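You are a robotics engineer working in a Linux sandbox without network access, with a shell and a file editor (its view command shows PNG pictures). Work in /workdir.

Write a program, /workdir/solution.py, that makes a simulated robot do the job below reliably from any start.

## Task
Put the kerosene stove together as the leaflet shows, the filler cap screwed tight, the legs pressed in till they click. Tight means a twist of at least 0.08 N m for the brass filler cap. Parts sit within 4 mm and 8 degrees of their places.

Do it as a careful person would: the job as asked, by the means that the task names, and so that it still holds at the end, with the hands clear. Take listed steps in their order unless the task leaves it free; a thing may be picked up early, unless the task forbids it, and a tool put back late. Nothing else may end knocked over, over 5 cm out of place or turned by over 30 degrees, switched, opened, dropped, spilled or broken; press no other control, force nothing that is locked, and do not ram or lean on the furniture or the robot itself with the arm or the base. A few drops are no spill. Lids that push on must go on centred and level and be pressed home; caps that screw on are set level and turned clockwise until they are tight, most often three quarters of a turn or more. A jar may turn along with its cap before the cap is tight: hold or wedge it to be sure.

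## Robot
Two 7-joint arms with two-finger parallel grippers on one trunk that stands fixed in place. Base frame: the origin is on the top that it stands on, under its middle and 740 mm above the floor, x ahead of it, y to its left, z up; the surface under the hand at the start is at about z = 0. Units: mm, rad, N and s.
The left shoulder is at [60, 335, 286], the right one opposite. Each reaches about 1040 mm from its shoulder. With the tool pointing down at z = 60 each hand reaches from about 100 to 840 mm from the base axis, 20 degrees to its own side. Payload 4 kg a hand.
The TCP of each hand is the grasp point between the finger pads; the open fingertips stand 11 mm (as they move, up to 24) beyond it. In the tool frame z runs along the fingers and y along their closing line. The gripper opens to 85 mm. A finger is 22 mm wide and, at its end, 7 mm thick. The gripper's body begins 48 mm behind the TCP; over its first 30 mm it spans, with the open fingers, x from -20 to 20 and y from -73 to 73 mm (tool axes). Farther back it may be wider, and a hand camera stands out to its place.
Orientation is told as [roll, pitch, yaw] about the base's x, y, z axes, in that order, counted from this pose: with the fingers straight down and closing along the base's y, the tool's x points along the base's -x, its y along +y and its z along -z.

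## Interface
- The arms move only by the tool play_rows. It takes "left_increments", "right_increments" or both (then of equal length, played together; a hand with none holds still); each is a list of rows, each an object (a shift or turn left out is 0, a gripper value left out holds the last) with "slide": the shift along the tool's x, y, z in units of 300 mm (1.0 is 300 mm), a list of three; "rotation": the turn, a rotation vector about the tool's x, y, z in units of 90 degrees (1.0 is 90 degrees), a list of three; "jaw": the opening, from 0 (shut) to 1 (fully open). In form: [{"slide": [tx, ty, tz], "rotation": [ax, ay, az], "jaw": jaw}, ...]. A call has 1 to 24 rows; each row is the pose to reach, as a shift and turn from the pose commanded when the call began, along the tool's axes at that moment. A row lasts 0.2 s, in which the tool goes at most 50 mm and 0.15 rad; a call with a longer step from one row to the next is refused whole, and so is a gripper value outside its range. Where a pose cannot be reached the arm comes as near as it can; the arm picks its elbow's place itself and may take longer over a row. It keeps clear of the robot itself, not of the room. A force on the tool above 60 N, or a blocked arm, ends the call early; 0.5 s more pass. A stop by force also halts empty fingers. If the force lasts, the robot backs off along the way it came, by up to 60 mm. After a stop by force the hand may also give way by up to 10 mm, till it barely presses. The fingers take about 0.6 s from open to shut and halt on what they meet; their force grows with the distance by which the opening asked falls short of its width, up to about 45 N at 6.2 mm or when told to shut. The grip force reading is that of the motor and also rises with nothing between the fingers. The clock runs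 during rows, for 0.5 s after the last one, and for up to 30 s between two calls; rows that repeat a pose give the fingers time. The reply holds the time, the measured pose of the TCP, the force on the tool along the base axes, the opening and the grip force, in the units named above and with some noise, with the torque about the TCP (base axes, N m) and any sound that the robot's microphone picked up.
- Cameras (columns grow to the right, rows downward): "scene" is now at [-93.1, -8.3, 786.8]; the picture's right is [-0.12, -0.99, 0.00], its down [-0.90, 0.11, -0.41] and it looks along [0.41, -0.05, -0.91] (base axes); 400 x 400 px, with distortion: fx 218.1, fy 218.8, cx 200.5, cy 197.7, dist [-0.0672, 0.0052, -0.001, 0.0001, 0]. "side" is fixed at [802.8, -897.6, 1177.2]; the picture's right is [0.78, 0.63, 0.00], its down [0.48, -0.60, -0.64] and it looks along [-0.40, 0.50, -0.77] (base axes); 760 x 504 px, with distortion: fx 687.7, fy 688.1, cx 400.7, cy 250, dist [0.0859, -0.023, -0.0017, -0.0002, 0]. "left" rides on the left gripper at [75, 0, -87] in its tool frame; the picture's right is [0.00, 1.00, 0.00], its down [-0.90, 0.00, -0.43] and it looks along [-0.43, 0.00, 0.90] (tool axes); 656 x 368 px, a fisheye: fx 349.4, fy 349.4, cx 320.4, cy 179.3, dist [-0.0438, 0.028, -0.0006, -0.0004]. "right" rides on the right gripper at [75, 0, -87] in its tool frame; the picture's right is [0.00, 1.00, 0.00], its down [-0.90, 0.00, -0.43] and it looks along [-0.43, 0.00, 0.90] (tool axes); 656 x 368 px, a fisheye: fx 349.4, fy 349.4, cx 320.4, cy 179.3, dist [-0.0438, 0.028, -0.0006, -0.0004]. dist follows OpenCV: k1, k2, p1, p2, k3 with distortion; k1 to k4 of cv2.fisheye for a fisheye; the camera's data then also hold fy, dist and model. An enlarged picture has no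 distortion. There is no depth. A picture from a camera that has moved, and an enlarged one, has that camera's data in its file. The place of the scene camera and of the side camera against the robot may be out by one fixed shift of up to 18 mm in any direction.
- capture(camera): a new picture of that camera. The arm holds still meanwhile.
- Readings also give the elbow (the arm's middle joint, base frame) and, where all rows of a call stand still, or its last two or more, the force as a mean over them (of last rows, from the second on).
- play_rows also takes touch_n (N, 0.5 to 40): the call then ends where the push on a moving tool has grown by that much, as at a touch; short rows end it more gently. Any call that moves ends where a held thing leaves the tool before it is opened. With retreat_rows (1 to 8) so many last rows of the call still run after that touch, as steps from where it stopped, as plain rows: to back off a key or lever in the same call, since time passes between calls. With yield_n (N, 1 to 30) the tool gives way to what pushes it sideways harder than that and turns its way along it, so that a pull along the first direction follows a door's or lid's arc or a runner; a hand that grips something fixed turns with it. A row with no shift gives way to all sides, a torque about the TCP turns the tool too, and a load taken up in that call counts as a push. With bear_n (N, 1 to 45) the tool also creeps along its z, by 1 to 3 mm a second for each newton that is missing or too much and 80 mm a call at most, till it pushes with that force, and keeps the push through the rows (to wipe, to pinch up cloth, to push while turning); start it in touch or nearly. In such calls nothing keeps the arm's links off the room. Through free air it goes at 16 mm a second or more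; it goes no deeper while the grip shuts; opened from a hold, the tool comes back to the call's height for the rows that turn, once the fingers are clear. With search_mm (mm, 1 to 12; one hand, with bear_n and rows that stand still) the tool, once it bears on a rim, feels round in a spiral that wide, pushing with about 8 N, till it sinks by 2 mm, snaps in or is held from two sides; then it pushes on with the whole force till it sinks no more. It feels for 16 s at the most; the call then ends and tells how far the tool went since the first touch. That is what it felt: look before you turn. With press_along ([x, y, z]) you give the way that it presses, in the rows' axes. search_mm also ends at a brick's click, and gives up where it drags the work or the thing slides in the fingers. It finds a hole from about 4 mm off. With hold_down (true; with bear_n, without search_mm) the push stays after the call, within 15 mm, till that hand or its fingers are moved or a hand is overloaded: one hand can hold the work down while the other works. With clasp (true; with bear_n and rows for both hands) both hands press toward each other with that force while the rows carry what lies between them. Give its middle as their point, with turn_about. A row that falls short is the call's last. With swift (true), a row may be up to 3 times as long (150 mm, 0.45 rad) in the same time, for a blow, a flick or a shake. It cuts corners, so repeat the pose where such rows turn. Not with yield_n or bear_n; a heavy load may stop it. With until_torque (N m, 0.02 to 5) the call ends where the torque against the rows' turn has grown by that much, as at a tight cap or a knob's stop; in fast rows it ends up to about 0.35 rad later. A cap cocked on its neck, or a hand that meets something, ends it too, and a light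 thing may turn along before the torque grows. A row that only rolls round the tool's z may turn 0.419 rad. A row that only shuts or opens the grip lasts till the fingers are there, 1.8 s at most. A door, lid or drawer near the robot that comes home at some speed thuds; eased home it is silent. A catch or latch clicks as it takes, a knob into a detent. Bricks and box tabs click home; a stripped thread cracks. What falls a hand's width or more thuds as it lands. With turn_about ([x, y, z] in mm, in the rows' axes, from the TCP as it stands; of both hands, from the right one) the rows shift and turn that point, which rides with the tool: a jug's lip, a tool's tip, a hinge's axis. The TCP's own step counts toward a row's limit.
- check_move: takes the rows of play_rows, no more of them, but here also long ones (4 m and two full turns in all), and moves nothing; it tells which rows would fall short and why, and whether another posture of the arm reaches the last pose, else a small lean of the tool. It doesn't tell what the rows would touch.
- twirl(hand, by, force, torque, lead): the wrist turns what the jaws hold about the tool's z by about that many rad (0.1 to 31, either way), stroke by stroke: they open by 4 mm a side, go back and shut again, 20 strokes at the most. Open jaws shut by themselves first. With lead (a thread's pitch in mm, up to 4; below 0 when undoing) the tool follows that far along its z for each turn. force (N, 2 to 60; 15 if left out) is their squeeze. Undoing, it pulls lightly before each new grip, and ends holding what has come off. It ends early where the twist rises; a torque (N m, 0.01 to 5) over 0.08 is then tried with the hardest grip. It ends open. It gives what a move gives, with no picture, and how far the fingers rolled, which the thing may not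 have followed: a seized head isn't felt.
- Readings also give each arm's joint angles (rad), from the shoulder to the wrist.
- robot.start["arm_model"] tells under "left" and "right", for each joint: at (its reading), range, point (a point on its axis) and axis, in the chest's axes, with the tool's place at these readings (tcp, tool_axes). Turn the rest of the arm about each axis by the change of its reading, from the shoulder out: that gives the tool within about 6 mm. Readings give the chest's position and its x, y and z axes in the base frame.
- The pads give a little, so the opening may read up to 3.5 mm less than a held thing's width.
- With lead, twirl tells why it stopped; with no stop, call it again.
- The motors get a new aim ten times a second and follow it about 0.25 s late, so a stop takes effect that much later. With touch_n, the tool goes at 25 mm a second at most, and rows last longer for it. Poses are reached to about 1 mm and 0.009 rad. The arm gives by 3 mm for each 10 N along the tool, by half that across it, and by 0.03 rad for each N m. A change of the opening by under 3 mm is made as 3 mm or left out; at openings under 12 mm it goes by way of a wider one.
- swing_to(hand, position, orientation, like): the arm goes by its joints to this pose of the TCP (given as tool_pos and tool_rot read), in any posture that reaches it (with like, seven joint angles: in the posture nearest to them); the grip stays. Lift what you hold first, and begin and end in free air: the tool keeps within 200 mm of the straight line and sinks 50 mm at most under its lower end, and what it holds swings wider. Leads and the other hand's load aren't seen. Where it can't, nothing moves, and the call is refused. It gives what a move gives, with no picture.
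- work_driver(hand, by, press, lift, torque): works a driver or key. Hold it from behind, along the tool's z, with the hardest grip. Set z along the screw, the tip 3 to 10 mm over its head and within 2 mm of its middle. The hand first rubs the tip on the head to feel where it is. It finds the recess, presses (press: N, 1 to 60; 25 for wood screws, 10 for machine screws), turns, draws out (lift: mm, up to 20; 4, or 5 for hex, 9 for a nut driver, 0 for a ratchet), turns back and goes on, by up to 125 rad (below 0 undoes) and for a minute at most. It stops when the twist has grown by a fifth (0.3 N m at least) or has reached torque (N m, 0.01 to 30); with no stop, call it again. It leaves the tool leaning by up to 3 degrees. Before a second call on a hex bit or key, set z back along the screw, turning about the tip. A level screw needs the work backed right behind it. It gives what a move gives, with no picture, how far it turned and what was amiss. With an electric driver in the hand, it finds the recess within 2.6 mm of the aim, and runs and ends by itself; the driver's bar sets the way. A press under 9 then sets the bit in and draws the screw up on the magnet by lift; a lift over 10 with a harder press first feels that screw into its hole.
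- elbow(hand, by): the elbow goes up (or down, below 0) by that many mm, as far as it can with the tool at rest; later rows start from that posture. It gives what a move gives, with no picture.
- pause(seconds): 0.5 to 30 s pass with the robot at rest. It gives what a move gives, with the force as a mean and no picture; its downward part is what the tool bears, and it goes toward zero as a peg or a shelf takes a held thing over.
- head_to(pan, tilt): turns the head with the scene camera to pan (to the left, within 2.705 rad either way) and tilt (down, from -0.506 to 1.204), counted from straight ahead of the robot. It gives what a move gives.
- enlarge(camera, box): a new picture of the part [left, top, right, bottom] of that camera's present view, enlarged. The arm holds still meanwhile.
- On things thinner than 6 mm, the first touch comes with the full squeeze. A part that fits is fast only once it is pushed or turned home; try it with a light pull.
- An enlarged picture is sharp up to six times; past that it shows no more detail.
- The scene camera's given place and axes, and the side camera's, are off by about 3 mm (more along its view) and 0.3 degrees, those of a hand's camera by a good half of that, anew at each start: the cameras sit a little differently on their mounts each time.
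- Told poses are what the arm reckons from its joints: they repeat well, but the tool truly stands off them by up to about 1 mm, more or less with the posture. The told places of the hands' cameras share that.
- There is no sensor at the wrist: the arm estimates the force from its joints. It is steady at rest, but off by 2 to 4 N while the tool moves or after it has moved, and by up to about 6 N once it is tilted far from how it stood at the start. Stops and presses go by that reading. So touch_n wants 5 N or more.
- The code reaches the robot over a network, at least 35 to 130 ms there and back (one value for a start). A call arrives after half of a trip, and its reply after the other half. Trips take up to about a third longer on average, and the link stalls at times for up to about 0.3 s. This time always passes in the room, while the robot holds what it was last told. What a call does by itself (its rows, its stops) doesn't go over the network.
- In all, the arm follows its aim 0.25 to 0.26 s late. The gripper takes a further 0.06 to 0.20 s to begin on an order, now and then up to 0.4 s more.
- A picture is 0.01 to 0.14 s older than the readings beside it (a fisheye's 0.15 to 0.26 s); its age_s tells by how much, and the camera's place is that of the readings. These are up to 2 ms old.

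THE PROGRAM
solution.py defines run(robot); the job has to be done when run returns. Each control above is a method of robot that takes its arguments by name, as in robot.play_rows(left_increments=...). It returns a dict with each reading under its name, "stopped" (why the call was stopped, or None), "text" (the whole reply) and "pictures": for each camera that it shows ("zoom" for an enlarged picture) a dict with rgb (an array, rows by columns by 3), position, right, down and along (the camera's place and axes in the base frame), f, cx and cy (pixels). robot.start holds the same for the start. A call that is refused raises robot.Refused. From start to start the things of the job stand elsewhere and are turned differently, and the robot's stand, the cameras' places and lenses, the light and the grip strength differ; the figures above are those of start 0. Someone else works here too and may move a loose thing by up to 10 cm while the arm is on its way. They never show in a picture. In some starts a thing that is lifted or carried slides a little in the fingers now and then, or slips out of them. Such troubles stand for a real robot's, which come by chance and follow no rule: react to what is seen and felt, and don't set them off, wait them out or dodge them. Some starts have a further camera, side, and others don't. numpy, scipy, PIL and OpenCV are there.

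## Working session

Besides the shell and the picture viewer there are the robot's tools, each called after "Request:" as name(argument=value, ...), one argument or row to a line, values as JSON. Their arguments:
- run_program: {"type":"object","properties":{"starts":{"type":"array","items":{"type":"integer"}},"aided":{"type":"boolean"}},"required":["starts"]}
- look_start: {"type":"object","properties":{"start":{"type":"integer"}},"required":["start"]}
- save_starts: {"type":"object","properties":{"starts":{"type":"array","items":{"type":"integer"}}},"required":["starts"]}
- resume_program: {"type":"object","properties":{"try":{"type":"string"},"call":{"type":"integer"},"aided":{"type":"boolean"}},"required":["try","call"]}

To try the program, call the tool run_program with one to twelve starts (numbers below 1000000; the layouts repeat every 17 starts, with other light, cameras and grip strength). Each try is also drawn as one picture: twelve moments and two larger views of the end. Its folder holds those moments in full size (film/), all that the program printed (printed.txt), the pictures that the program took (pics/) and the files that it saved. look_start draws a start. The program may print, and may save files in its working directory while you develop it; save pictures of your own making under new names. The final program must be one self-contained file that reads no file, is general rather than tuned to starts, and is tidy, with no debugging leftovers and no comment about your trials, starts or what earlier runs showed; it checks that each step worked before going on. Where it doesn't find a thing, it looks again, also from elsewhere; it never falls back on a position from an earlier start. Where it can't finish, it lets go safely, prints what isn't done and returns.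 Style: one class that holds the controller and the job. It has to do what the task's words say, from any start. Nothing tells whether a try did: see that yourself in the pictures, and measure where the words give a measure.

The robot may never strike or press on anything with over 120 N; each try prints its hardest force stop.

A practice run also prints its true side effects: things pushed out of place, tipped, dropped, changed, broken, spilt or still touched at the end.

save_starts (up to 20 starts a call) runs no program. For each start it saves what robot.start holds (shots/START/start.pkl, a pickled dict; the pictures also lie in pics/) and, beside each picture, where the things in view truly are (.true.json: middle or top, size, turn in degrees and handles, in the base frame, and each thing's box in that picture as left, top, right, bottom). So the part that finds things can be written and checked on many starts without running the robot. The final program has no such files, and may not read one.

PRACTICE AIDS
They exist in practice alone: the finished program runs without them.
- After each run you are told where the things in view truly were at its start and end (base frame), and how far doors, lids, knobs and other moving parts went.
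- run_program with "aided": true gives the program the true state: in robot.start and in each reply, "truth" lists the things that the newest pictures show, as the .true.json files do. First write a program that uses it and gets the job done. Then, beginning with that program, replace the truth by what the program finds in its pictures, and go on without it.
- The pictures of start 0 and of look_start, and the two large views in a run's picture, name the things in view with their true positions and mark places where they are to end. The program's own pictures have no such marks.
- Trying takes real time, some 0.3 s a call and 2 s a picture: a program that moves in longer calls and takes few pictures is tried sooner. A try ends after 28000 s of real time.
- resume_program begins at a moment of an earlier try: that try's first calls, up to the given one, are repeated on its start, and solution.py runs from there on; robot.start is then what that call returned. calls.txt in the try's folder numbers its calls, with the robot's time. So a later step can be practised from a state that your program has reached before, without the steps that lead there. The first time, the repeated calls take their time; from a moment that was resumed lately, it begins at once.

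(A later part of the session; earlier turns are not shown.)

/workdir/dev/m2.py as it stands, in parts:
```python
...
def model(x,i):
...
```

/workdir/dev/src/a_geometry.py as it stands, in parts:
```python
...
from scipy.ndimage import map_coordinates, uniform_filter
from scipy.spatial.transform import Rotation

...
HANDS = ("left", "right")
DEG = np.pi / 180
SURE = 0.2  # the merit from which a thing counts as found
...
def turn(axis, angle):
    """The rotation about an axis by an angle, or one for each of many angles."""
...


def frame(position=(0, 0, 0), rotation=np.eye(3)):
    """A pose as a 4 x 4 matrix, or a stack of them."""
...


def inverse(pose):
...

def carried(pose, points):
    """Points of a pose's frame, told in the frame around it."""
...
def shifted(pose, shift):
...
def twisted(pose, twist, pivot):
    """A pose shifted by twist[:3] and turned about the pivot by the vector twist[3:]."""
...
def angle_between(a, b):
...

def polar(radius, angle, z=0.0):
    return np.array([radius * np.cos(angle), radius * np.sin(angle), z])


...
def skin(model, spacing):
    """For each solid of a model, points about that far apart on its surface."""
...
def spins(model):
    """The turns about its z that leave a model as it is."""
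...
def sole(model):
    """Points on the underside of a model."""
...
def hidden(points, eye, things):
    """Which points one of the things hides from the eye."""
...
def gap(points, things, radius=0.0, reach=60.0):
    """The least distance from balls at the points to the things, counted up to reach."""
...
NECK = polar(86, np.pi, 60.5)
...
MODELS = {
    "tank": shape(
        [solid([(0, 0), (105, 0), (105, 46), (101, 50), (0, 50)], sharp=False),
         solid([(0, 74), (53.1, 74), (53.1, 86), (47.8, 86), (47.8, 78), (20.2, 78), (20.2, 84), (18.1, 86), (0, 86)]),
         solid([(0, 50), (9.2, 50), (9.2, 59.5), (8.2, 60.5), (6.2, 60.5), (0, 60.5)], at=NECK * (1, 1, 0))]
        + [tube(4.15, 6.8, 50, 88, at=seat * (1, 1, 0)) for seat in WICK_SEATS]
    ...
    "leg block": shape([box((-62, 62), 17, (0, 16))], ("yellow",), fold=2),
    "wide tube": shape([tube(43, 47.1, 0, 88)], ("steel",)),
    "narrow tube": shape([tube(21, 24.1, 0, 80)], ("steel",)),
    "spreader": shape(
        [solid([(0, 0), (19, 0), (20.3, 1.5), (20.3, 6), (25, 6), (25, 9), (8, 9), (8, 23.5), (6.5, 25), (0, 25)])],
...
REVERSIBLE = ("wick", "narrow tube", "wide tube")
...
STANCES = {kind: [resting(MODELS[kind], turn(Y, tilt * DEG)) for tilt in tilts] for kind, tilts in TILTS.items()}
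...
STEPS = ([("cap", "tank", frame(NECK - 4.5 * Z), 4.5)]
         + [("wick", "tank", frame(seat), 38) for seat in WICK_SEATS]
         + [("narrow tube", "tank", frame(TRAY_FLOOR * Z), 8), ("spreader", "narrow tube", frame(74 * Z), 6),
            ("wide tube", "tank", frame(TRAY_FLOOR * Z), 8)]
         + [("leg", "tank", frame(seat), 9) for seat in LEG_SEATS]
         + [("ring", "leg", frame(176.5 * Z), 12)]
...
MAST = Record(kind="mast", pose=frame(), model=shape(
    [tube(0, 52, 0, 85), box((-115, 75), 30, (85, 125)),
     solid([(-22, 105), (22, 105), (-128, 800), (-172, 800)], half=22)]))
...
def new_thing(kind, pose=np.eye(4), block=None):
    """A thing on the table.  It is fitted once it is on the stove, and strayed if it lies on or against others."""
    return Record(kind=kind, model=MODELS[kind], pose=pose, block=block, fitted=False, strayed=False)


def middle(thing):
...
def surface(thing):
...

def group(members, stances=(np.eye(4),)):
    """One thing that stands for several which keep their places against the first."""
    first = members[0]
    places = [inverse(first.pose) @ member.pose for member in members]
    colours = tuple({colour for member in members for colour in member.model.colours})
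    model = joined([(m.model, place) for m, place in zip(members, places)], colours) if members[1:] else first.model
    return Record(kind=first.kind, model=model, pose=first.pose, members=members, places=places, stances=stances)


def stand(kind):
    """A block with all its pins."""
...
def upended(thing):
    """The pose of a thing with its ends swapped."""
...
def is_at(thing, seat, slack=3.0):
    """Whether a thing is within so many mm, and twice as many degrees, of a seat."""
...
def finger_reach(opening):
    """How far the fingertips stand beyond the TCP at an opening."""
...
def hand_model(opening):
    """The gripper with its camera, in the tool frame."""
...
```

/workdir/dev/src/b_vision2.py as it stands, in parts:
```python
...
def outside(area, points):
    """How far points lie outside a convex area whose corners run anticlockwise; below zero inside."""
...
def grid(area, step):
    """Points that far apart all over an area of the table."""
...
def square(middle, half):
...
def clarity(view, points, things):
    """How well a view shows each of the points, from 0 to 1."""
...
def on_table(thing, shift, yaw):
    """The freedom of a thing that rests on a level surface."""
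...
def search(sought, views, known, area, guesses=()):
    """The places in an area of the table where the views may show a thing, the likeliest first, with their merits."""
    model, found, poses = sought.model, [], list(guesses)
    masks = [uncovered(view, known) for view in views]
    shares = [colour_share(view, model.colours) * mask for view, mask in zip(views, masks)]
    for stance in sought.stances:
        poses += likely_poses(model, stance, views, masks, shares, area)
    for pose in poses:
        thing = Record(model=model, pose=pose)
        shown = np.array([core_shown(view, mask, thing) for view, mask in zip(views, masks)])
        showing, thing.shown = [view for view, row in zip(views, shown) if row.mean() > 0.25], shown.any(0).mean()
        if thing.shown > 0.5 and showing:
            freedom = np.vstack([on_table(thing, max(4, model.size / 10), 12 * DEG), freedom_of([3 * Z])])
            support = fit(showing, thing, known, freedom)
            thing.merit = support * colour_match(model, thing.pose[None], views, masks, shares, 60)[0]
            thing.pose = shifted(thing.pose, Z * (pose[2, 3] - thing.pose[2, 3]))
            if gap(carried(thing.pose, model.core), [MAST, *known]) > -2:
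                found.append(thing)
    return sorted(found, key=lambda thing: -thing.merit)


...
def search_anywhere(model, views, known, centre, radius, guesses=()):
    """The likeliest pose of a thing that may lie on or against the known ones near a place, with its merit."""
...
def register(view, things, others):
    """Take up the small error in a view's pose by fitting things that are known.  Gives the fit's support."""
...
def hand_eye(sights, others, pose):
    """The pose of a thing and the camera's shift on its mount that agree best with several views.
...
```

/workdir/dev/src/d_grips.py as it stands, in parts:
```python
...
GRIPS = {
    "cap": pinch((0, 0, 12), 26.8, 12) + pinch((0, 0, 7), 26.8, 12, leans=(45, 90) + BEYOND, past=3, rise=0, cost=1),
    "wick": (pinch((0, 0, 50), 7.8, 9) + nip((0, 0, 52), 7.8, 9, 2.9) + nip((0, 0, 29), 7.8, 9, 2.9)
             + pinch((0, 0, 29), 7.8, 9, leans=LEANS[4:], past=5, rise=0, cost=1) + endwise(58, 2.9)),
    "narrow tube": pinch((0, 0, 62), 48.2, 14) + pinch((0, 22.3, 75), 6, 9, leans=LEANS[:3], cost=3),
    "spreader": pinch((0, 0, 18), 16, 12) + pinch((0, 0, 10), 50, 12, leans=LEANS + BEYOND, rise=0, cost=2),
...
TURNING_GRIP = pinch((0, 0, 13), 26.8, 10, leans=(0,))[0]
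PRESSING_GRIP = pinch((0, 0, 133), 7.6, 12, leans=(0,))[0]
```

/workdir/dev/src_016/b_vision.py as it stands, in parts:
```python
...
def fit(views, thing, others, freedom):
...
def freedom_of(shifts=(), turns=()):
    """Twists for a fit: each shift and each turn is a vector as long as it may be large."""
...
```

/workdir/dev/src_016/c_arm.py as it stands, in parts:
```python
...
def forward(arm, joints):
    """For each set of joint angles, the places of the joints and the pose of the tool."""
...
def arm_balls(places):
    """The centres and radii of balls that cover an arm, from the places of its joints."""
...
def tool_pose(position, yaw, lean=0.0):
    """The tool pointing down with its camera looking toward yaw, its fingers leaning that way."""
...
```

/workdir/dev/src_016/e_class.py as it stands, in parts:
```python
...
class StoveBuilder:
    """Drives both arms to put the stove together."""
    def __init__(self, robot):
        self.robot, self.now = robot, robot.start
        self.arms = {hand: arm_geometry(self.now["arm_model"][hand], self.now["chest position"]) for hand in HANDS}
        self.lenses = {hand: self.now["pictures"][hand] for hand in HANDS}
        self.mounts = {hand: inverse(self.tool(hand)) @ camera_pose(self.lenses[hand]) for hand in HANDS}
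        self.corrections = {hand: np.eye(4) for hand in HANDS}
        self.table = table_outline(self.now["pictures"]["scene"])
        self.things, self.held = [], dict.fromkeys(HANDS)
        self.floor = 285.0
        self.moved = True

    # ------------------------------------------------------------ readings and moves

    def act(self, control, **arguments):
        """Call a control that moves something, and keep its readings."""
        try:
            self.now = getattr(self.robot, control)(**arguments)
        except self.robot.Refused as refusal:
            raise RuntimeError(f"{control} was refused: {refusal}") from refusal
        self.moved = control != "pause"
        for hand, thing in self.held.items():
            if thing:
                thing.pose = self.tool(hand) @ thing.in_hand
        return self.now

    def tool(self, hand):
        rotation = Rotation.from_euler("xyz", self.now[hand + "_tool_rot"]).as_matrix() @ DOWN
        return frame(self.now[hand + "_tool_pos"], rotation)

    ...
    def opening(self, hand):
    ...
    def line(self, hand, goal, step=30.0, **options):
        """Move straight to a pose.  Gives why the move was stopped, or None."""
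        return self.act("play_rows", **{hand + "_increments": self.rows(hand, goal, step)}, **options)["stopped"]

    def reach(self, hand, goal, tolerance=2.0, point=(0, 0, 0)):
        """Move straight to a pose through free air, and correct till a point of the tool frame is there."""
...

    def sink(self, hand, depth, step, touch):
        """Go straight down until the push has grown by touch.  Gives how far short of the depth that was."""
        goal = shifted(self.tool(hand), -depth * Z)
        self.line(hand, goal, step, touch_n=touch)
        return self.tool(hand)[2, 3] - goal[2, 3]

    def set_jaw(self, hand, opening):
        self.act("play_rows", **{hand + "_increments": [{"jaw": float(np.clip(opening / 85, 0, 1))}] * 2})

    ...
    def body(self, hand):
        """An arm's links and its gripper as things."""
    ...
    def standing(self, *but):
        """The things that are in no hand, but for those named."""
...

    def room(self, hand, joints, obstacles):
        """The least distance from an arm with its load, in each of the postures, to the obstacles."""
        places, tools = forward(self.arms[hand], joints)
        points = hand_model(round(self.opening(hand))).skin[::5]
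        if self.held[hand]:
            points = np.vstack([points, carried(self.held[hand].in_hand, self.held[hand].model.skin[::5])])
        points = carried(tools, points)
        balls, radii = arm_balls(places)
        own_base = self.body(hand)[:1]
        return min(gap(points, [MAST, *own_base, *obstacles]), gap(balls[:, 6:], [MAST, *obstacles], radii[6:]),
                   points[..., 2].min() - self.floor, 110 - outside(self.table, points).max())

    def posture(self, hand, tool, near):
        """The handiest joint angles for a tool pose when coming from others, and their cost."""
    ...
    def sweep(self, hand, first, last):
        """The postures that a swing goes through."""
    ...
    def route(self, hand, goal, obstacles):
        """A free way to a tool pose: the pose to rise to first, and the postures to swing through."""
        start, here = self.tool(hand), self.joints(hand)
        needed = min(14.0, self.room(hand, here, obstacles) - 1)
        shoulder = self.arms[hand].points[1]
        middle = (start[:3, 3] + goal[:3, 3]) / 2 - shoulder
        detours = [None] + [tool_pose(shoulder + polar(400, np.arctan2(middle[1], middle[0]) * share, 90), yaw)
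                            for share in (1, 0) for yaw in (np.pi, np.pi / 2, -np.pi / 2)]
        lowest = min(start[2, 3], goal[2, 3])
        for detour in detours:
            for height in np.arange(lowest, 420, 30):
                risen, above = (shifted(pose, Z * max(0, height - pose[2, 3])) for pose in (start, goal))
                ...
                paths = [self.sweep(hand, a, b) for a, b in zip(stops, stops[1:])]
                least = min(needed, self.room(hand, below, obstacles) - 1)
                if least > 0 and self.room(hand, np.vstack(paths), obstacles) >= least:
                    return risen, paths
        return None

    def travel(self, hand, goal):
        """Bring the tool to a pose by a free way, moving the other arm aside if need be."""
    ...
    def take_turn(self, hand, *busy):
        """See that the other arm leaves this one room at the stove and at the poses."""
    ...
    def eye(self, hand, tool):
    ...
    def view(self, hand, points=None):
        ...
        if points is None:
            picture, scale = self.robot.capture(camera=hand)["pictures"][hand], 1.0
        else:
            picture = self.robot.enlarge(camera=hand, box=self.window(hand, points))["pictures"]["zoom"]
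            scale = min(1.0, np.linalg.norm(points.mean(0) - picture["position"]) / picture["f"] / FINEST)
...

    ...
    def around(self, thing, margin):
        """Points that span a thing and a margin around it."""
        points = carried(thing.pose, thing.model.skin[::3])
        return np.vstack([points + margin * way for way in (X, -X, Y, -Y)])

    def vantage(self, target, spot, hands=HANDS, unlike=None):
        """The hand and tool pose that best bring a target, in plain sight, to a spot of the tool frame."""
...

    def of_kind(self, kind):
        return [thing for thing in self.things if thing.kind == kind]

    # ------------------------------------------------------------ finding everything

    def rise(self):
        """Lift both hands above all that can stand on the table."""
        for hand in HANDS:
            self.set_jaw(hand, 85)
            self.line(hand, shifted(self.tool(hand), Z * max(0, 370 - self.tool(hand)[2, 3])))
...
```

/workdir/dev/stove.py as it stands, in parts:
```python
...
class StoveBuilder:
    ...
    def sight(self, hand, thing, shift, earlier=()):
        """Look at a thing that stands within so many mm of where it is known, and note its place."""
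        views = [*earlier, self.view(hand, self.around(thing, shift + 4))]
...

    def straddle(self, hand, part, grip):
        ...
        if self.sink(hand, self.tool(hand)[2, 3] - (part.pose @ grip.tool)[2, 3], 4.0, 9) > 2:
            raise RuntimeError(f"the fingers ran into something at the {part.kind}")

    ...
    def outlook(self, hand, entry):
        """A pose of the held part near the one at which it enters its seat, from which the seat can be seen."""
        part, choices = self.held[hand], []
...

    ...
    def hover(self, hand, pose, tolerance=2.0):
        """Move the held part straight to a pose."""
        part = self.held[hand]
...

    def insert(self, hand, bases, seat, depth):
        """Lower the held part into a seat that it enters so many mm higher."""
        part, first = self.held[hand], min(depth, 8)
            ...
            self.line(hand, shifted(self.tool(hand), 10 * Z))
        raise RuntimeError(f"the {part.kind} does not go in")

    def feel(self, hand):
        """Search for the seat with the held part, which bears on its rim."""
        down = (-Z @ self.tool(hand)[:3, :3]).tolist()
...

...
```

```bash
cd /workdir/dev && sed -i 's/frame(seat), 9) for seat in LEG_SEATS/frame(seat), 10) for seat in LEG_SEATS/' src/a_geometry.py && sed -i 's/PRESSING_GRIP = pinch((0, 0, 133)/PRESSING_GRIP = pinch((0, 0, 134.5)/' src/d_grips.py && python3 - <<'EOF'
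def sub(path, old, new, count=1):
    s=open(path).read()
    assert old in s, (path, old[:60])
    open(path,'w').write(s.replace(old,new,count))
sub('src/a_geometry.py','''    return Record(kind=kind, model=MODELS[kind], pose=pose, block=block, fitted=False, strayed=False)''',
'''    return Record(kind=kind, model=MODELS[kind], pose=pose, block=block, fitted=kind == "tank",
                  strayed=False, doubted=False)''')
sub('src/a_geometry.py','''def polar(''','''def unit(vector):
    return vector / np.linalg.norm(vector)


def polar(''')
sub('src/a_geometry.py','''def group(members''','''def crown(thing):
    """The point just over a thing's middle."""
    return np.append(middle(thing)[:2], surface(thing)[:, 2].max() + 3)


def group(members''')
sub('src/b_vision2.py','''            support = fit(showing, thing, known, freedom)
            thing.merit = support *''','''            thing.support = fit(showing, thing, known, freedom)
            thing.merit = thing.support *''')
e='src/e_class.py'
sub(e,'''        self.things, self.held = [], dict.fromkeys(HANDS)
        self.floor = 285.0
        self.moved = True
''','''        self.tank, self.things, self.lost = new_thing("tank"), [], []
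        self.held, self.way_out = dict.fromkeys(HANDS), dict.fromkeys(HANDS, Z)
        self.steps = [Record(kind=kind, base=base, place=place, depth=depth, part=None, done=False, tries=0)
                      for kind, base, place, depth in STEPS]
        self.floor, self.moved, self.snapped = 0.0, True, False
''')
s=open(e).read()
a=s.index("    def act(self"); b=s.index("    def tool(self")
s=s[:a]+'''    def call(self, control, **arguments):
        try:
            return getattr(self.robot, control)(**arguments)
        except self.robot.Refused as refusal:
            raise RuntimeError(f"{control} was refused: {refusal}") from refusal

    def act(self, control, **arguments):
        """Call a control that moves something, keep its readings, and see that no load has slipped out."""
        self.now = self.call(control, **arguments)
        self.moved = control != "pause"
        self.snapped |= "snap" in self.now["text"]
        for hand, part in self.held.items():
            if part:
                part.pose = self.tool(hand) @ part.in_hand
                if self.opening(hand) < 0.4 * part.grip.width:
                    self.held[hand] = None
                    self.lose(part)
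                    raise RuntimeError(f"the {part.kind} slipped out of the {hand} hand")
        return self.now

    def attempt(self, step, *arguments):
        """Whether a step works."""
        try:
            step(*arguments)
        except RuntimeError as trouble:
            print(trouble)
            return False
        return True

'''+s[b:]
a=s.index("    def sink(self"); b=s.index("    def set_jaw")
s=s[:a]+'''    def push(self, hand, shift, step, touch):
        """Go straight by a shift until the force has grown by touch.  Gives how many mm were left."""
        goal = shifted(self.tool(hand), shift)
        self.line(hand, goal, step, touch_n=touch)
        return (goal - self.tool(hand))[:3, 3] @ unit(shift)

    def roll(self, hand, angle, step, lead=0.0):
        """Turn the tool about its z, following a thread of that lead."""
        angles = np.linspace(0, angle, int(abs(angle) / step) + 2)[1:]
        rows = [{"slide": [0, 0, lead * a / (2 * np.pi) / 300], "rotation": [0, 0, a / (np.pi / 2)]} for a in angles.tolist()]
        if self.act("play_rows", **{hand + "_increments": rows})["stopped"]:
            raise RuntimeError(f"the {hand} hand was stopped: {self.now['stopped']}")

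'''+s[b:]
s=s.replace('''    def room(self, hand, joints, obstacles):
        """The least distance from an arm with its load, in each of the postures, to the obstacles."""''',
'''    def of_kind(self, kind):
        return [thing for thing in self.things if thing.kind == kind]

    def stove(self, *but):
        """The tank and the parts that are on it, but for those named."""
        return [self.tank] + [thing for thing in self.standing(self.tank, *but) if thing.fitted]

    def room(self, hand, joints, obstacles, floor=0.0):
        """The least distance from an arm with its load, in each of the postures, to the obstacles."""''')
s=s.replace("points[..., 2].min() - self.floor,","points[..., 2].min() - floor,")
s=s.replace('''                least = min(needed, self.room(hand, below, obstacles) - 1)
                if least > 0 and self.room(hand, np.vstack(paths), obstacles) >= least:
                    return risen, paths
''','''                least = min(needed, self.room(hand, below, obstacles) - 1)
                upright = np.vstack([self.sweep(hand, here, first), self.sweep(hand, stops[-1], below)])
                if self.room(hand, np.vstack(paths), obstacles, self.floor) >= max(least, 1) \\
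                        and self.room(hand, upright, obstacles) >= min(least, 4):
                    return risen, paths
''')
s=s.replace("self.robot.capture(camera=hand)",'self.call("capture", camera=hand)').replace("self.robot.enlarge(camera=hand,",'self.call("enlarge", camera=hand,')
s=s[:s.index("    def vantage(self")]
s=s.replace('''        points = carried(thing.pose, thing.model.skin[::3])
        return np.vstack([points + margin''','''        return np.vstack([surface(thing)[::3] + margin''')
s+='''    def vantage(self, target, spot, hands=HANDS, sides=()):
        """The hand and tool pose that best bring a target, in plain sight, to a spot of the tool frame.

        It is seen from above, or from one of the directions given as sides.
        """
        choices = []
        for hand in hands:
            for lean in np.array([0, -20, 20, -40, 40]) * DEG:
                for yaw in np.arange(0, 360, 30) * DEG:
                    tool = tool_pose(target, yaw, lean) @ frame(-np.array(spot))
                    joints, cost = self.posture(hand, tool, self.joints(hand))
                    if joints is not None:
                        sight = self.eye(hand, tool)[:3, 3] - target
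                        cost += min((8 * angle_between(sight, side) for side in sides), default=2 * angle_between(sight, Z))
                        cost += np.linalg.norm(target - self.arms[hand].points[1]) / 150
                        choices.append((cost, len(choices), hand, tool, joints))
        probes = target + np.array([(0, 0, 0), (12, 0, 0), (-12, 0, 0), (0, 12, 0), (0, -12, 0)])
        blockers = [MAST, *self.standing(), *(self.body(side)[0] for side in HANDS)]
        for _, _, hand, tool, joints in sorted(choices):
            if self.room(hand, joints, self.standing(), self.floor) > 25 and \\
                    hidden(probes, self.eye(hand, tool)[:3, 3], blockers).mean() < 0.5:
                return hand, tool
        raise RuntimeError("a place cannot be looked at")

    def look_from(self, sides, target, distance, points):
        """An enlarged picture of some points, taken that far from a target and from one of the sides."""
        hand, tool = self.vantage(target, (0, 0, distance), sides=sides)
        self.take_turn(hand, tool, frame(target))
        self.travel(hand, tool)
        return self.view(hand, points)

    # ------------------------------------------------------------ finding things

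    def find(self, wanted, near=None, looks=20):
        """Look over the table from high up, from a place outward, till the wanted groups of things are found.

        Gives those that are still missing.
        """
        spots, views, missing = grid(self.table, 50) + 15 * Z, [], list(wanted)
        interest = np.ones(len(spots))
        if near is not None:
            interest = 0.02 + np.exp(-((spots - near)[:, :2] ** 2).sum(1) / 120 ** 2)
        closeness = np.exp(-((spots[:, None] - spots) ** 2).sum(2) / (200 if near is None else 90) ** 2)
        self.floor = 285.0
        while missing and looks:
            unseen = interest * np.prod([1 - 0.9 * clarity(view, spots, self.things) for view in views], axis=0)
            best = (closeness @ unseen).argmax()
            interest, looks = interest * (1 - 0.6 * closeness[best]), looks - 1
            self.attempt(self.scan, spots[best], views, missing)
        self.floor = 0.0
        return missing

    def scan(self, target, views, missing):
        """Look at a part of the table, and take what shows there off the list of missing groups."""
        hand, tool = self.vantage(target, (-90, 0, 345))
        self.travel(hand, tool)
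        views.append(self.view(hand))
        for sought in list(missing):
            seen = self.spot(hand, sought, views)
            if seen:
                self.admit(sought, seen.pose)
                missing[:] = [other for other in missing if other is not sought]

    def spot(self, hand, sought, views):
        """Where the last view shows a thing, if an enlarged picture bears it out."""
        if sought.kind == "leaflet":
            return next((seen for seen in search(sought, views, self.things, self.table)[:1]
                         if seen.merit > SURE and seen.shown > 0.8), None)
        for guess in search(sought, views[-1:], self.things, self.table)[:2]:
            if guess.merit > SURE / 3 and guess.shown > 0.6:
                closer = self.view(hand, self.around(guess, 25))
                area = square(middle(guess), guess.model.size * 0.7 + 15)
                for seen in search(sought, [closer], self.things, area, [guess.pose])[:1]:
                    if seen.merit > SURE and seen.shown > 0.6:
                        return seen
        return None

    def admit(self, found, pose):
        """Note a group of things as being at a pose."""
        found.pose, self.things = pose, self.standing(*found.members) + found.members
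        for member, place in zip(found.members, found.places):
            member.pose = pose @ place
            if member.kind in REVERSIBLE and member.pose[2, 2] < -0.1:
                member.pose = upended(member)

    def examine(self, found):
        """Look at a group on the table from its broad side, to tell which way round it is.  Gives whether it is there."""
        centre, size = middle(found), found.model.size
        across = np.append(np.linalg.eigh(np.cov(surface(found)[:, :2].T))[1][:, 0], 0)
        sides = [Z + 0.8 * across, Z - 0.8 * across] if size < 150 else [Z]
        view = self.look_from(sides, crown(found), 140 + size / 3, self.around(found, 25))
        guesses = [twisted(found.pose, np.array([0, 0, 0, 0, 0, yaw]), centre) for yaw in np.arange(0, 360, 60) * DEG]
        sights = [seen for seen in search(found, [view], self.standing(*found.members), square(centre, 0.7 * size + 15), guesses)
                  if seen.merit > SURE and np.linalg.norm(middle(seen) - centre) < 10 + size / 6]
        if sights:
            self.admit(found, max((seen for seen in sights if seen.merit > 0.7 * sights[0].merit),
                                  key=lambda seen: seen.support).pose)
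        return bool(sights)

    def hunt(self, sought, near):
        """Look from all round for a part that may lie on or against others near a place.  Gives whether it is there."""
        if np.linalg.norm((near - middle(self.tank))[:2]) < 125:
            near = (near + 2 * middle(self.tank)) / 3
        radius = 115 + sought.model.size / 4
        around = [thing for thing in self.things if thing.kind != "leaflet"
                  and np.linalg.norm((middle(thing) - near)[:2]) < radius + 30]
        target = np.append(near[:2], max([crown(thing)[2] for thing in around], default=20))
        points = np.array([near * (1, 1, 0) + polar(radius, angle, z) for angle in range(7) for z in (0, target[2] + 20)])
        views = [self.look_from([polar(0.7, angle, 1)], target, 200, points) for angle in np.array([45, 135, 225, 315]) * DEG]
        for view in views if around else ():
            register(view, around, self.standing(*around))
        seen = search_anywhere(sought.model, views, self.things, near, radius, sought.guesses)
        if seen.merit > SURE:
            self.admit(sought, seen.pose)
            sought.members[0].strayed = True
        return seen.merit > SURE

    def lose(self, part):
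        """Note that a part has to be looked for."""
        sought = group([part], STANCES[part.kind])
        sought.guesses = [part.pose, part.origin] if hasattr(part, "origin") else [part.pose]
        self.lost.append(sought)
        part.fitted, part.strayed, part.block = False, False, None
        for step in self.steps:
            if step.part is part:
                step.part, step.done = None, False

    def doubt(self, thing):
        """Give up on a thing's place: first together with all that it stands on, the next time by itself."""
        if thing is self.tank or (thing.fitted and not thing.doubted):
            self.lost.append(group(self.stove()))
        elif thing.block and not thing.doubted:
            self.lost.append(group([thing.block] + [pin for pin in self.things if pin.block is thing.block]))
        else:
            self.lose(thing)
        thing.doubted = True
        raise RuntimeError(f"the {thing.kind} is not where it was")

    def retrieve(self, sought):
        """Find a lost group again: near its last place, then all over the table and on the stove."""
        for looks, near in ((2, middle(sought)), (20, middle(self.tank))):
            self.things = self.standing(*sought.members)
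            if not self.find([sought], middle(sought), looks):
                if self.examine(sought):
                    return
                self.things, near = self.standing(*sought.members), middle(sought)
            if hasattr(sought, "guesses") and self.hunt(sought, near):
                return
        raise RuntimeError(f"the {sought.kind} cannot be found")

    def survey(self):
        """Find the tank, the leaflet and all the parts."""
        for hand in HANDS:
            self.set_jaw(hand, 85)
            self.line(hand, shifted(self.tool(hand), Z * max(0, 370 - self.tool(hand)[2, 3])))
        singles = [group([new_thing(kind)]) for kind in ("wide tube", "narrow tube", "spreader", "cap", "rest", "rest", "rest")]
        tank = group([self.tank])
        missing = self.find([tank, group([new_thing("leaflet")]), group([new_thing("ring")]), stand("leg"), stand("wick"), *singles])
        if any(sought.kind in ("tank", "leaflet") for sought in missing):
            raise RuntimeError("the tank or the leaflet cannot be found")
        missing += [found for found in [*singles[-3:], tank] if not any(found is m for m in missing) and not self.examine(found)]
        for sought in missing:
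            if sought.kind in STANCES:
                self.lose(sought.members[0])
            else:
                self.lost.append(sought)

    def calibrate(self, hand):
        """Find how a camera truly sits on its hand, by turning it above the tank."""
        tank, sights = self.tank, []
        _, tool = self.vantage(crown(tank), (0, 0, 190), [hand])
        self.take_turn(hand, tool)
        self.travel(hand, tool)
        wrist, others = self.joints(hand), self.standing(tank)
        for last in sorted((-2.0, 0.0, 2.0), key=lambda angle: -angle * np.sign(wrist[6])):
            joints = np.append(wrist[:6], last + 0.5 * np.sign(wrist[6]))
            self.travel(hand, forward(self.arms[hand], joints)[1][0])
            view = self.view(hand, carried(tank.pose, [polar(98, angle, 60) for angle in np.arange(0, 6.3, 0.4)]))
            seen = Record(model=tank.model, pose=tank.pose)
            if fit([view], seen, others, freedom_of([7 * X, 7 * Y, 4 * Z], [2 * DEG * Z])) > 0.3:
                sights.append((view, seen))
        if len(sights) < 3:
            self.doubt(tank)
        tank.pose, change = hand_eye(sights, others, shifted(sights[-1][1].pose, -Z * sights[-1][1].pose[2, 3]))
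        self.corrections[hand] = self.corrections[hand] @ change
        self.calibrated.add(hand)
'''
s=s.replace('''        self.table = table_outline''','''        self.calibrated = set()
        self.table = table_outline''')
open(e,'w').write(s)
EOF
cat > src/f_parts.py <<'EOF'

    # ------------------------------------------------------------ choosing a grip

    def hold(self, hand, part, poses, grip, near, costs=0.0, taking=False):
        """The handiest way to hold a part by a grip at one of the poses, in reach and touching nothing."""
        shut = hand_model(round(grip.width)).skin
        costs = np.repeat(np.broadcast_to(costs, len(poses)), len(spins(part.model)))
        poses = (np.array(poses)[:, None] @ spins(part.model)).reshape(-1, 4, 4)
        tools = poses @ grip.tool
        tilts = np.arccos(np.clip(-tools[:, 2, 2], -1, 1))
        level = np.minimum(carried(poses, part.model.skin)[..., 2].min(1), 0)
        fair = (tilts < 95 * DEG) & (np.abs(tools[:, 2, 1]) < 0.75) & ((shut @ tools[:, 2, :3].T).min(0) + tools[:, 2, 3] > level + 0.3)
        costs, choices, best = costs + 4 * tilts + 4 * np.abs(tools[:, 2, 1]), [], None
        for number in [k for k in np.argsort(costs) if fair[k]][:48]:
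            joints, cost = self.posture(hand, tools[number], near)
            if joints is not None:
                choices.append(Record(cost=cost + costs[number], tool=tools[number], pose=poses[number], joints=joints))
        for choice in sorted(choices, key=lambda choice: choice.cost):
            if best and best.cost <= choice.cost:
                break
            if self.vet(hand, part, grip, choice, taking) and (not best or choice.cost < best.cost):
                best = choice
        return best

    def vet(self, hand, part, grip, hold, taking):
        """Whether the hand can get to a hold and away.  Notes the ways in and out, and adds to its cost."""
        others, tool, itself = self.standing(part), hold.tool, Record(model=part.model, pose=hold.pose)
        fingers = carried(tool, hand_model(round(grip.width + grip.spare)).skin)
        balls, radii = arm_balls(forward(self.arms[hand], hold.joints)[0])
        if gap(carried(tool, hand_model(round(grip.width)).skin), others, reach=1) < 0.3 \
                or gap(fingers, [MAST, *(self.body(side)[0] for side in HANDS)]) < 9 \
                or gap(balls[:, 6:], [MAST, *others], radii[6:]) < 11:
            return False

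        def room_along(way):
            if self.posture(hand, shifted(tool, 110 * way), hold.joints)[0] is None:
                return 0.0
            swept = fingers + np.array([0, 12, 30, 60])[:, None, None] * way
            return min(gap(swept, others, reach=12), 4 * gap(swept, [itself], reach=3) + 1)

        back, up = -tool[:3, 2], unit(Z - tool[:3, 1] * tool[2, 1]) if taking else Z
        free = above = room_along(up)
        hold.way, hold.lift = up, Z
        if taking and back @ up < 0.99:
            behind = room_along(back)
            if behind > min(above, 3):
                hold.way, free = back, behind
            if part.strayed and (above < 1 or gap(surface(part) + 20 * Z, others) < -2):
                hold.lift, above = back, behind
                hold.cost += 3 * (gap(surface(part) + 20 * back, others) < -2)
        foot = carried(hold.pose, sole(part.model)) + 12 * Z
        hold.cost += (12 - free) / 4 + 4 * hidden(foot, self.eye(hand, tool)[:3, 3], others).mean()
        return min(free, above) > 1

    def plan(self, part, targets, costs):
        """The hand, the grip and the holds with which to take a part and to put it at one of the targets."""
        poses = [part.pose]
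        if part.kind in REVERSIBLE and part.pose[2, 2] < 0.7:
            poses.append(upended(part))

        def least(grip, ends, more=0.0):
            tools = np.array(ends)[:, None] @ spins(part.model) @ grip.tool
            return (4 * np.arccos(np.clip(-tools[..., 2, 2], -1, 1)).min(1) + more).min()

        best, enough = None, np.inf
        for bound, _, grip in sorted((grip.cost + least(grip, poses) + least(grip, targets, costs), number, grip)
                                     for number, grip in enumerate(GRIPS[part.kind])):
            if bound > enough:
                break
            for hand in HANDS:
                take = self.hold(hand, part, poses, grip, self.joints(hand), taking=True)
                put = take and self.hold(hand, part, targets, grip, take.joints, costs)
                if put and (not best or grip.cost + take.cost + put.cost < best.cost):
                    best = Record(cost=grip.cost + take.cost + put.cost, hand=hand, grip=grip, take=take, put=put)
                    enough = min(enough, bound + 4.5, best.cost - 1)
        return best

    def free_spot(self, part):
        """A clear place on the table, near a part, at which both hands are at ease."""
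        spots = grid(self.table, 25)
        obstacles = [MAST, *self.standing(part), *(self.body(hand)[0] for hand in HANDS)]
        taken = np.vstack([surface(thing)[::4, :2] for thing in obstacles])
        room = np.minimum(cKDTree(taken).query(spots[:, :2])[0], -outside(self.table, spots) - 50) - part.model.size / 2
        stretch = np.array([np.abs(np.linalg.norm((spots - arm.points[1])[:, :2], axis=1) - 430) for arm in self.arms.values()])
        away = np.linalg.norm((spots - middle(part))[:, :2], axis=1)
        return spots[(4 * np.minimum(room, 75) - 0.4 * stretch.min(0) - 0.2 * stretch.max(0) - 0.2 * np.abs(away - 120)).argmax()]

    def choose(self, step, seat):
        """The part for a step and a plan for it.  One that cannot go straight to its seat is first laid down handier."""
        loose = [thing for thing in self.of_kind(step.kind) if not thing.fitted]
        orders = [(not part.strayed, aside, np.linalg.norm(middle(part) - seat[:3, 3]), number)
                  for number, part in enumerate(loose) for aside in (False, True)]
        for _, aside, _, number in sorted(orders):
            part = loose[number]
            targets, costs = [seat], [0.0]
            if aside:
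                spot, stances = self.free_spot(part), STANCES[part.kind]
                targets = [frame(spot, turn(Z, yaw)) @ shifted(stance, -carried(stance, part.model.centre) * (1, 1, 0))
                           for stance in stances for yaw in np.arange(0, 360, 45) * DEG]
                costs = np.repeat(8.0 * np.arccos([stance[2, 2] for stance in stances]), 8)
            elif step.depth > 30:
                targets, costs = [seat, shifted(seat, (step.depth - 14) * Z)], [0.0, 6.0]
            plan = self.plan(part, targets, np.array(costs))
            if plan:
                plan.aside = aside
                return part, plan
        raise RuntimeError(f"no {step.kind} can be reached")

    # ------------------------------------------------------------ taking and putting

    def sight(self, hand, thing, shift, earlier=()):
        """Look at a thing that stands within so many mm of where it is known, and note its place."""
        views = [*earlier, self.view(hand, self.around(thing, shift + 4))]
        seen = Record(model=thing.model, pose=thing.pose)
        freedom = np.vstack([on_table(thing, shift, shift * DEG), freedom_of([(2.5 if earlier else 0.5) * Z])])
        if fit(views, seen, self.standing(thing), freedom) < 0.3:
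            self.doubt(thing)
        thing.pose = seen.pose
        return views

    def straddle(self, hand, part, grip, way=Z):
        """Bring the open fingers round a part, coming against a way."""
        tips = carried(part.pose @ grip.tool, (0, 0, finger_reach(grip.width)))
        clear = min(((surface(part) - tips) @ way).max(), 45) + 8
        self.set_jaw(hand, grip.width + grip.spare)
        self.travel(hand, shifted(part.pose @ grip.tool, way * (clear + max(62, 115 - crown(part)[2]))))
        self.way_out[hand] = way
        views = self.sight(hand, part, 10)
        self.reach(hand, shifted(part.pose @ grip.tool, way * clear), 1.5)
        self.sight(hand, part, 2.5, views)
        self.reach(hand, shifted(part.pose @ grip.tool, way * clear), 0.7)
        left = (self.tool(hand) - part.pose @ grip.tool)[:3, 3] @ way
        if self.push(hand, -left * way, 4.0, 9) > 2.5:
            raise RuntimeError(f"the fingers ran into something at the {part.kind}")

    def grasp(self, hand, part, grip):
        self.set_jaw(hand, 0)
        if abs(self.opening(hand) - grip.width + 0.5) > 3.5:
            raise RuntimeError(f"the fingers did not shut on the {part.kind}")

    def pick(self, hand, part, grip, hold):
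        part.pose = hold.pose
        self.straddle(hand, part, grip, hold.way)
        self.grasp(hand, part, grip)
        part.origin, part.grip, part.in_hand = part.pose, grip, inverse(self.tool(hand)) @ part.pose
        part.in_hand[1, 3] = inverse(grip.tool)[1, 3]
        self.held[hand], width = part, self.opening(hand)
        if self.push(hand, hold.lift * (80 - 35 * hold.lift[2]), 10.0, 20) > 10 or abs(self.opening(hand) - width) > 3:
            raise RuntimeError(f"the {part.kind} did not come up with the hand")
        self.way_out[hand] = Z

    def outlook(self, hand, entry):
        """A pose of the held part near the one at which it enters its seat, from which the seat can be seen."""
        part, choices = self.held[hand], []
        mouth, tool = carried(entry, sole(part.model)), entry @ inverse(part.in_hand)
        back = np.cross(tool[:3, 1], Z) * np.sign(-np.cross(tool[:3, 1], Z) @ (self.eye(hand, tool) - tool)[:3, 3])
        gripper = hand_model(round(self.opening(hand)))
        for aside in (0, 10, 20, 35):
            for height in (15, 25, 40):
                shift = aside * back + height * Z
                load = [Record(model=part.model, pose=shifted(entry, shift)), Record(model=gripper, pose=shifted(tool, shift))]
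                if aside == 0 or min(gap(surface(thing), self.standing()) for thing in load) > 6:
                    covered = hidden(mouth, self.eye(hand, load[1].pose)[:3, 3], load).mean()
                    choices.append((covered + np.linalg.norm(shift) / 150, len(choices), load[0].pose))
        return min(choices)[2]

    def see_in_hand(self, hand, view):
        """Note how the held part sits between the fingers, in which it may have slid or swung."""
        part, tool, sights = self.held[hand], self.tool(hand), []
        x, y, z = tool[:3, :3].T
        lever = middle(part) - carried(tool, (0, 0, finger_reach(part.grip.width) - 7))
        for slid, slide, swing in ((0, 1.0, 0.015), (3, 5.0, 0.15), (12, 5.0, 0.15), (24, 7.0, 0.15), (3, 5.0, 0.4)):
            seen = Record(model=part.model, pose=shifted(part.pose, -slid * Z))
            freedom = np.vstack([freedom_of([1.2 * x, 1.8 * y, 1.2 * z, slide * Z], [0.012 * np.cross(y, Z)]),
                                 swing * np.append(np.cross(y, lever), y)])
            support = fit([view], seen, self.standing(), freedom)
            sights.append((support - 0.08 * (slid > 0), len(sights), seen.pose))
            if support > 0.5:
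                break
        support, _, pose = max(sights)
        if support < 0.25:
            raise RuntimeError(f"the {part.kind} does not sit in the hand as it did")
        part.pose, part.in_hand = pose, inverse(tool) @ pose

    def shift_stove(self, view, bases, shift, *others):
        """Fit some parts of the stove to a view, and note the whole as moved.  Gives their move, or None."""
        for size in (1, 3):
            seen = group(bases)
            freedom = freedom_of([size * shift * X, size * shift * Y, 1.5 * Z], [size * shift * 0.004 * Z])
            if fit([view], seen, [*self.standing(*bases), *others], freedom) > 0.3:
                change = seen.pose @ inverse(bases[0].pose)
                for thing in self.stove():
                    thing.pose = shifted(change @ thing.pose, -change[2, 3] * Z)
                return change
        return self.doubt(bases[0])

    def aim(self, hand, bases, entry):
        """Look at the held part and at the things that take it.  Gives their move since they were last seen."""
        part = self.held[hand]
        mouth = carried(entry, sole(part.model))
        view = self.view(hand, np.vstack([self.around(part, 15), *(mouth + 35 * way for way in (X, -X, Y, -Y))]))
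        self.see_in_hand(hand, view)
        return self.shift_stove(view, bases, 4, part)

    def hover(self, hand, pose, tolerance=2.0):
        """Move the held part straight to a pose."""
        part = self.held[hand]
        self.reach(hand, pose @ inverse(part.in_hand), tolerance, part.in_hand[:3, 3])

    def insert(self, hand, bases, seat, depth):
        """Lower the held part into a seat that it enters so many mm higher."""
        part, first, place = self.held[hand], min(depth, 8), inverse(self.tank.pose) @ shifted(seat, depth * Z)
        for _ in range(3):
            entry = self.tank.pose @ place
            self.travel(hand, self.outlook(hand, entry) @ inverse(part.in_hand))
            entry = self.aim(hand, bases, entry) @ entry
            self.hover(hand, shifted(entry, Z * max(8, part.pose[2, 3] - entry[2, 3])))
            self.hover(hand, shifted(entry, 3 * Z), 0.5)
            self.push(hand, -Z * (3 + first + (2 if first == depth else 0)), 1.0, 7)
            if entry[2, 3] - part.pose[2, 3] < first / 2:
                self.feel(hand)
            if entry[2, 3] - part.pose[2, 3] > first / 2:
                for touch in (7, 10):
                    left = part.pose[2, 3] - entry[2, 3] + depth
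                    if left > 2:
                        self.push(hand, -Z * (left + 1), 2.5, touch)
                return
            self.line(hand, shifted(self.tool(hand), 12 * Z))
        raise RuntimeError(f"the {part.kind} does not go in")

    def feel(self, hand):
        """Search for the seat with the held part, which bears on its rim."""
        down = (-Z @ self.tool(hand)[:3, :3]).tolist()
        self.act("play_rows", **{hand + "_increments": [{}] * 3}, bear_n=9, search_mm=3.5, press_along=down)

    def release(self, hand):
        part, self.held[hand] = self.held[hand], None
        self.set_jaw(hand, part.grip.width + part.grip.spare)
        tips = carried(self.tool(hand), (0, 0, finger_reach(part.grip.width)))
        self.line(hand, shifted(self.tool(hand), Z * (crown(part)[2] + 15 - tips[2])), 10.0)

    def set_down(self, hand, pose):
        """Put the held part down at a pose."""
        part = self.held[hand]
        if np.linalg.norm((part.pose - pose)[:2, 3]) > 5:
            self.travel(hand, shifted(pose, 50 * Z) @ inverse(part.in_hand))
            self.hover(hand, shifted(pose, 50 * Z), 0.7)
        self.push(hand, -Z * (part.pose[2, 3] - pose[2, 3] + 1.5), 3.0, 7)
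        self.release(hand)
        part.pose = pose

    def let_go(self, hand):
        """Lower the held part till something bears it, and leave it there."""
        part = self.held[hand]
        for _ in range(6):
            if self.push(hand, -72 * Z, 3.0, 7) > 3:
                break
        self.release(hand)
        self.lose(part)

    def recover(self):
        """Put back what the hands hold, and take them clear of what they were at."""
        for hand in HANDS:
            if self.held[hand]:
                self.attempt(self.set_down, hand, self.held[hand].origin)
            if self.held[hand]:
                self.attempt(self.let_go, hand)
            if self.tool(hand)[2, 3] < 300:
                self.attempt(self.set_jaw, hand, self.opening(hand) + 5)
                self.attempt(self.push, hand, 60 * self.way_out[hand], 10.0, 15)
            self.way_out[hand] = Z

    # ------------------------------------------------------------ the steps

    def bases(self, step):
        return [thing for thing in self.of_kind(step.base) if thing.fitted]

    def seat(self, step):
        bases = self.bases(step)
        return (bases[0] if len(bases) == 1 else self.tank).pose @ step.place

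    def sits(self, view, part, seat):
        """Whether a view shows a part on a seat.  If so, its place is noted."""
        stove = self.stove(part)
        register(view, stove, [*self.standing(part, *stove), Record(model=part.model, pose=seat)])
        seen = Record(model=part.model, pose=seat)
        support = fit([view], seen, self.standing(part), freedom_of([2 * X, 2 * Y, 2 * Z], [0.03 * X, 0.03 * Y]))
        if support < 0.4 or not is_at(seen, seat):
            return False
        part.pose = shifted(seat, (middle(seen) - carried(seat, part.model.centre)) * (1, 1, 0))
        return True

    def confirm(self, hand, part, seat):
        """See that a part sits on a seat: with the hand that put it there, or else from another side."""
        part.pose = seat
        points, outward = self.around(part, 30), np.arctan2(*(middle(part) - middle(self.tank))[1::-1])
        sides = [polar(0.6, outward + angle, 1) for angle in (-1, 1)]
        if not (self.sits(self.view(hand, points), part, seat)
                or self.sits(self.look_from(sides, crown(part), 130, points), part, seat)):
            self.lose(part)
            raise RuntimeError(f"the {part.kind} does not sit in its place")

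    def install(self, step):
        """Put a part on the seat of a step.  Gives the part, or None if it was only laid down handier."""
        seat = self.seat(step)
        for part in self.of_kind(step.kind):
            if part.strayed and is_at(part, seat, 3.5):
                part.pose = seat
                return part
        part, plan = self.choose(step, seat)
        self.take_turn(plan.hand, plan.take.tool, plan.put.tool)
        self.pick(plan.hand, part, plan.grip, plan.take)
        if plan.aside:
            self.set_down(plan.hand, plan.put.pose)
            part.strayed, part.block = False, None
            return None
        self.insert(plan.hand, self.bases(step), plan.put.pose, step.depth - (plan.put.pose - seat)[2, 3])
        self.release(plan.hand)
        self.confirm(plan.hand, part, self.seat(step))
        return part

    def take_hold(self, part, grip, hand, pose):
        """Shut the fingers of a hand on a part that is on the stove."""
        part.pose = pose
        self.take_turn(hand, pose @ grip.tool)
        self.straddle(hand, part, grip)
        self.grasp(hand, part, grip)

    def press(self, leg):
        """Press a leg home, with the fingertips bearing on the shoulder under its pin."""
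        holds = [(self.hold(hand, leg, [leg.pose], PRESSING_GRIP, self.joints(hand)), hand) for hand in HANDS]
        holds = [(hold.cost, hand, hold.pose) for hold, hand in holds if hold]
        if not holds:
            raise RuntimeError("the leg cannot be reached")
        _, hand, pose = min(holds)
        self.take_hold(leg, PRESSING_GRIP, hand, pose)
        for touch in (15, 28, 40):
            if not self.snapped:
                self.push(hand, -Z * (8 + 0.3 * touch), 1.0, touch)
        if not self.snapped:
            self.push(hand, -6 * Z, 1.0, 7)
            self.line(hand, shifted(self.tool(hand), -16 * Z), 1.0)
        self.line(hand, shifted(self.tool(hand), Z * 1), 4.0)
        self.set_jaw(hand, PRESSING_GRIP.width + PRESSING_GRIP.spare)
        self.line(hand, shifted(self.tool(hand), 30 * Z), 10.0)
        if not self.snapped:
            raise RuntimeError("the leg has not clicked")

    def wrench(self, cap):
        """The hand and the pose of the cap from which half a turn can be made, starting clear of the tray."""
        choices = []
        for hand in HANDS:
            for yaw in (0, np.pi):
                pose = frame(cap.pose[:3, 3], self.tank.pose[:3, :3] @ turn(Z, yaw))
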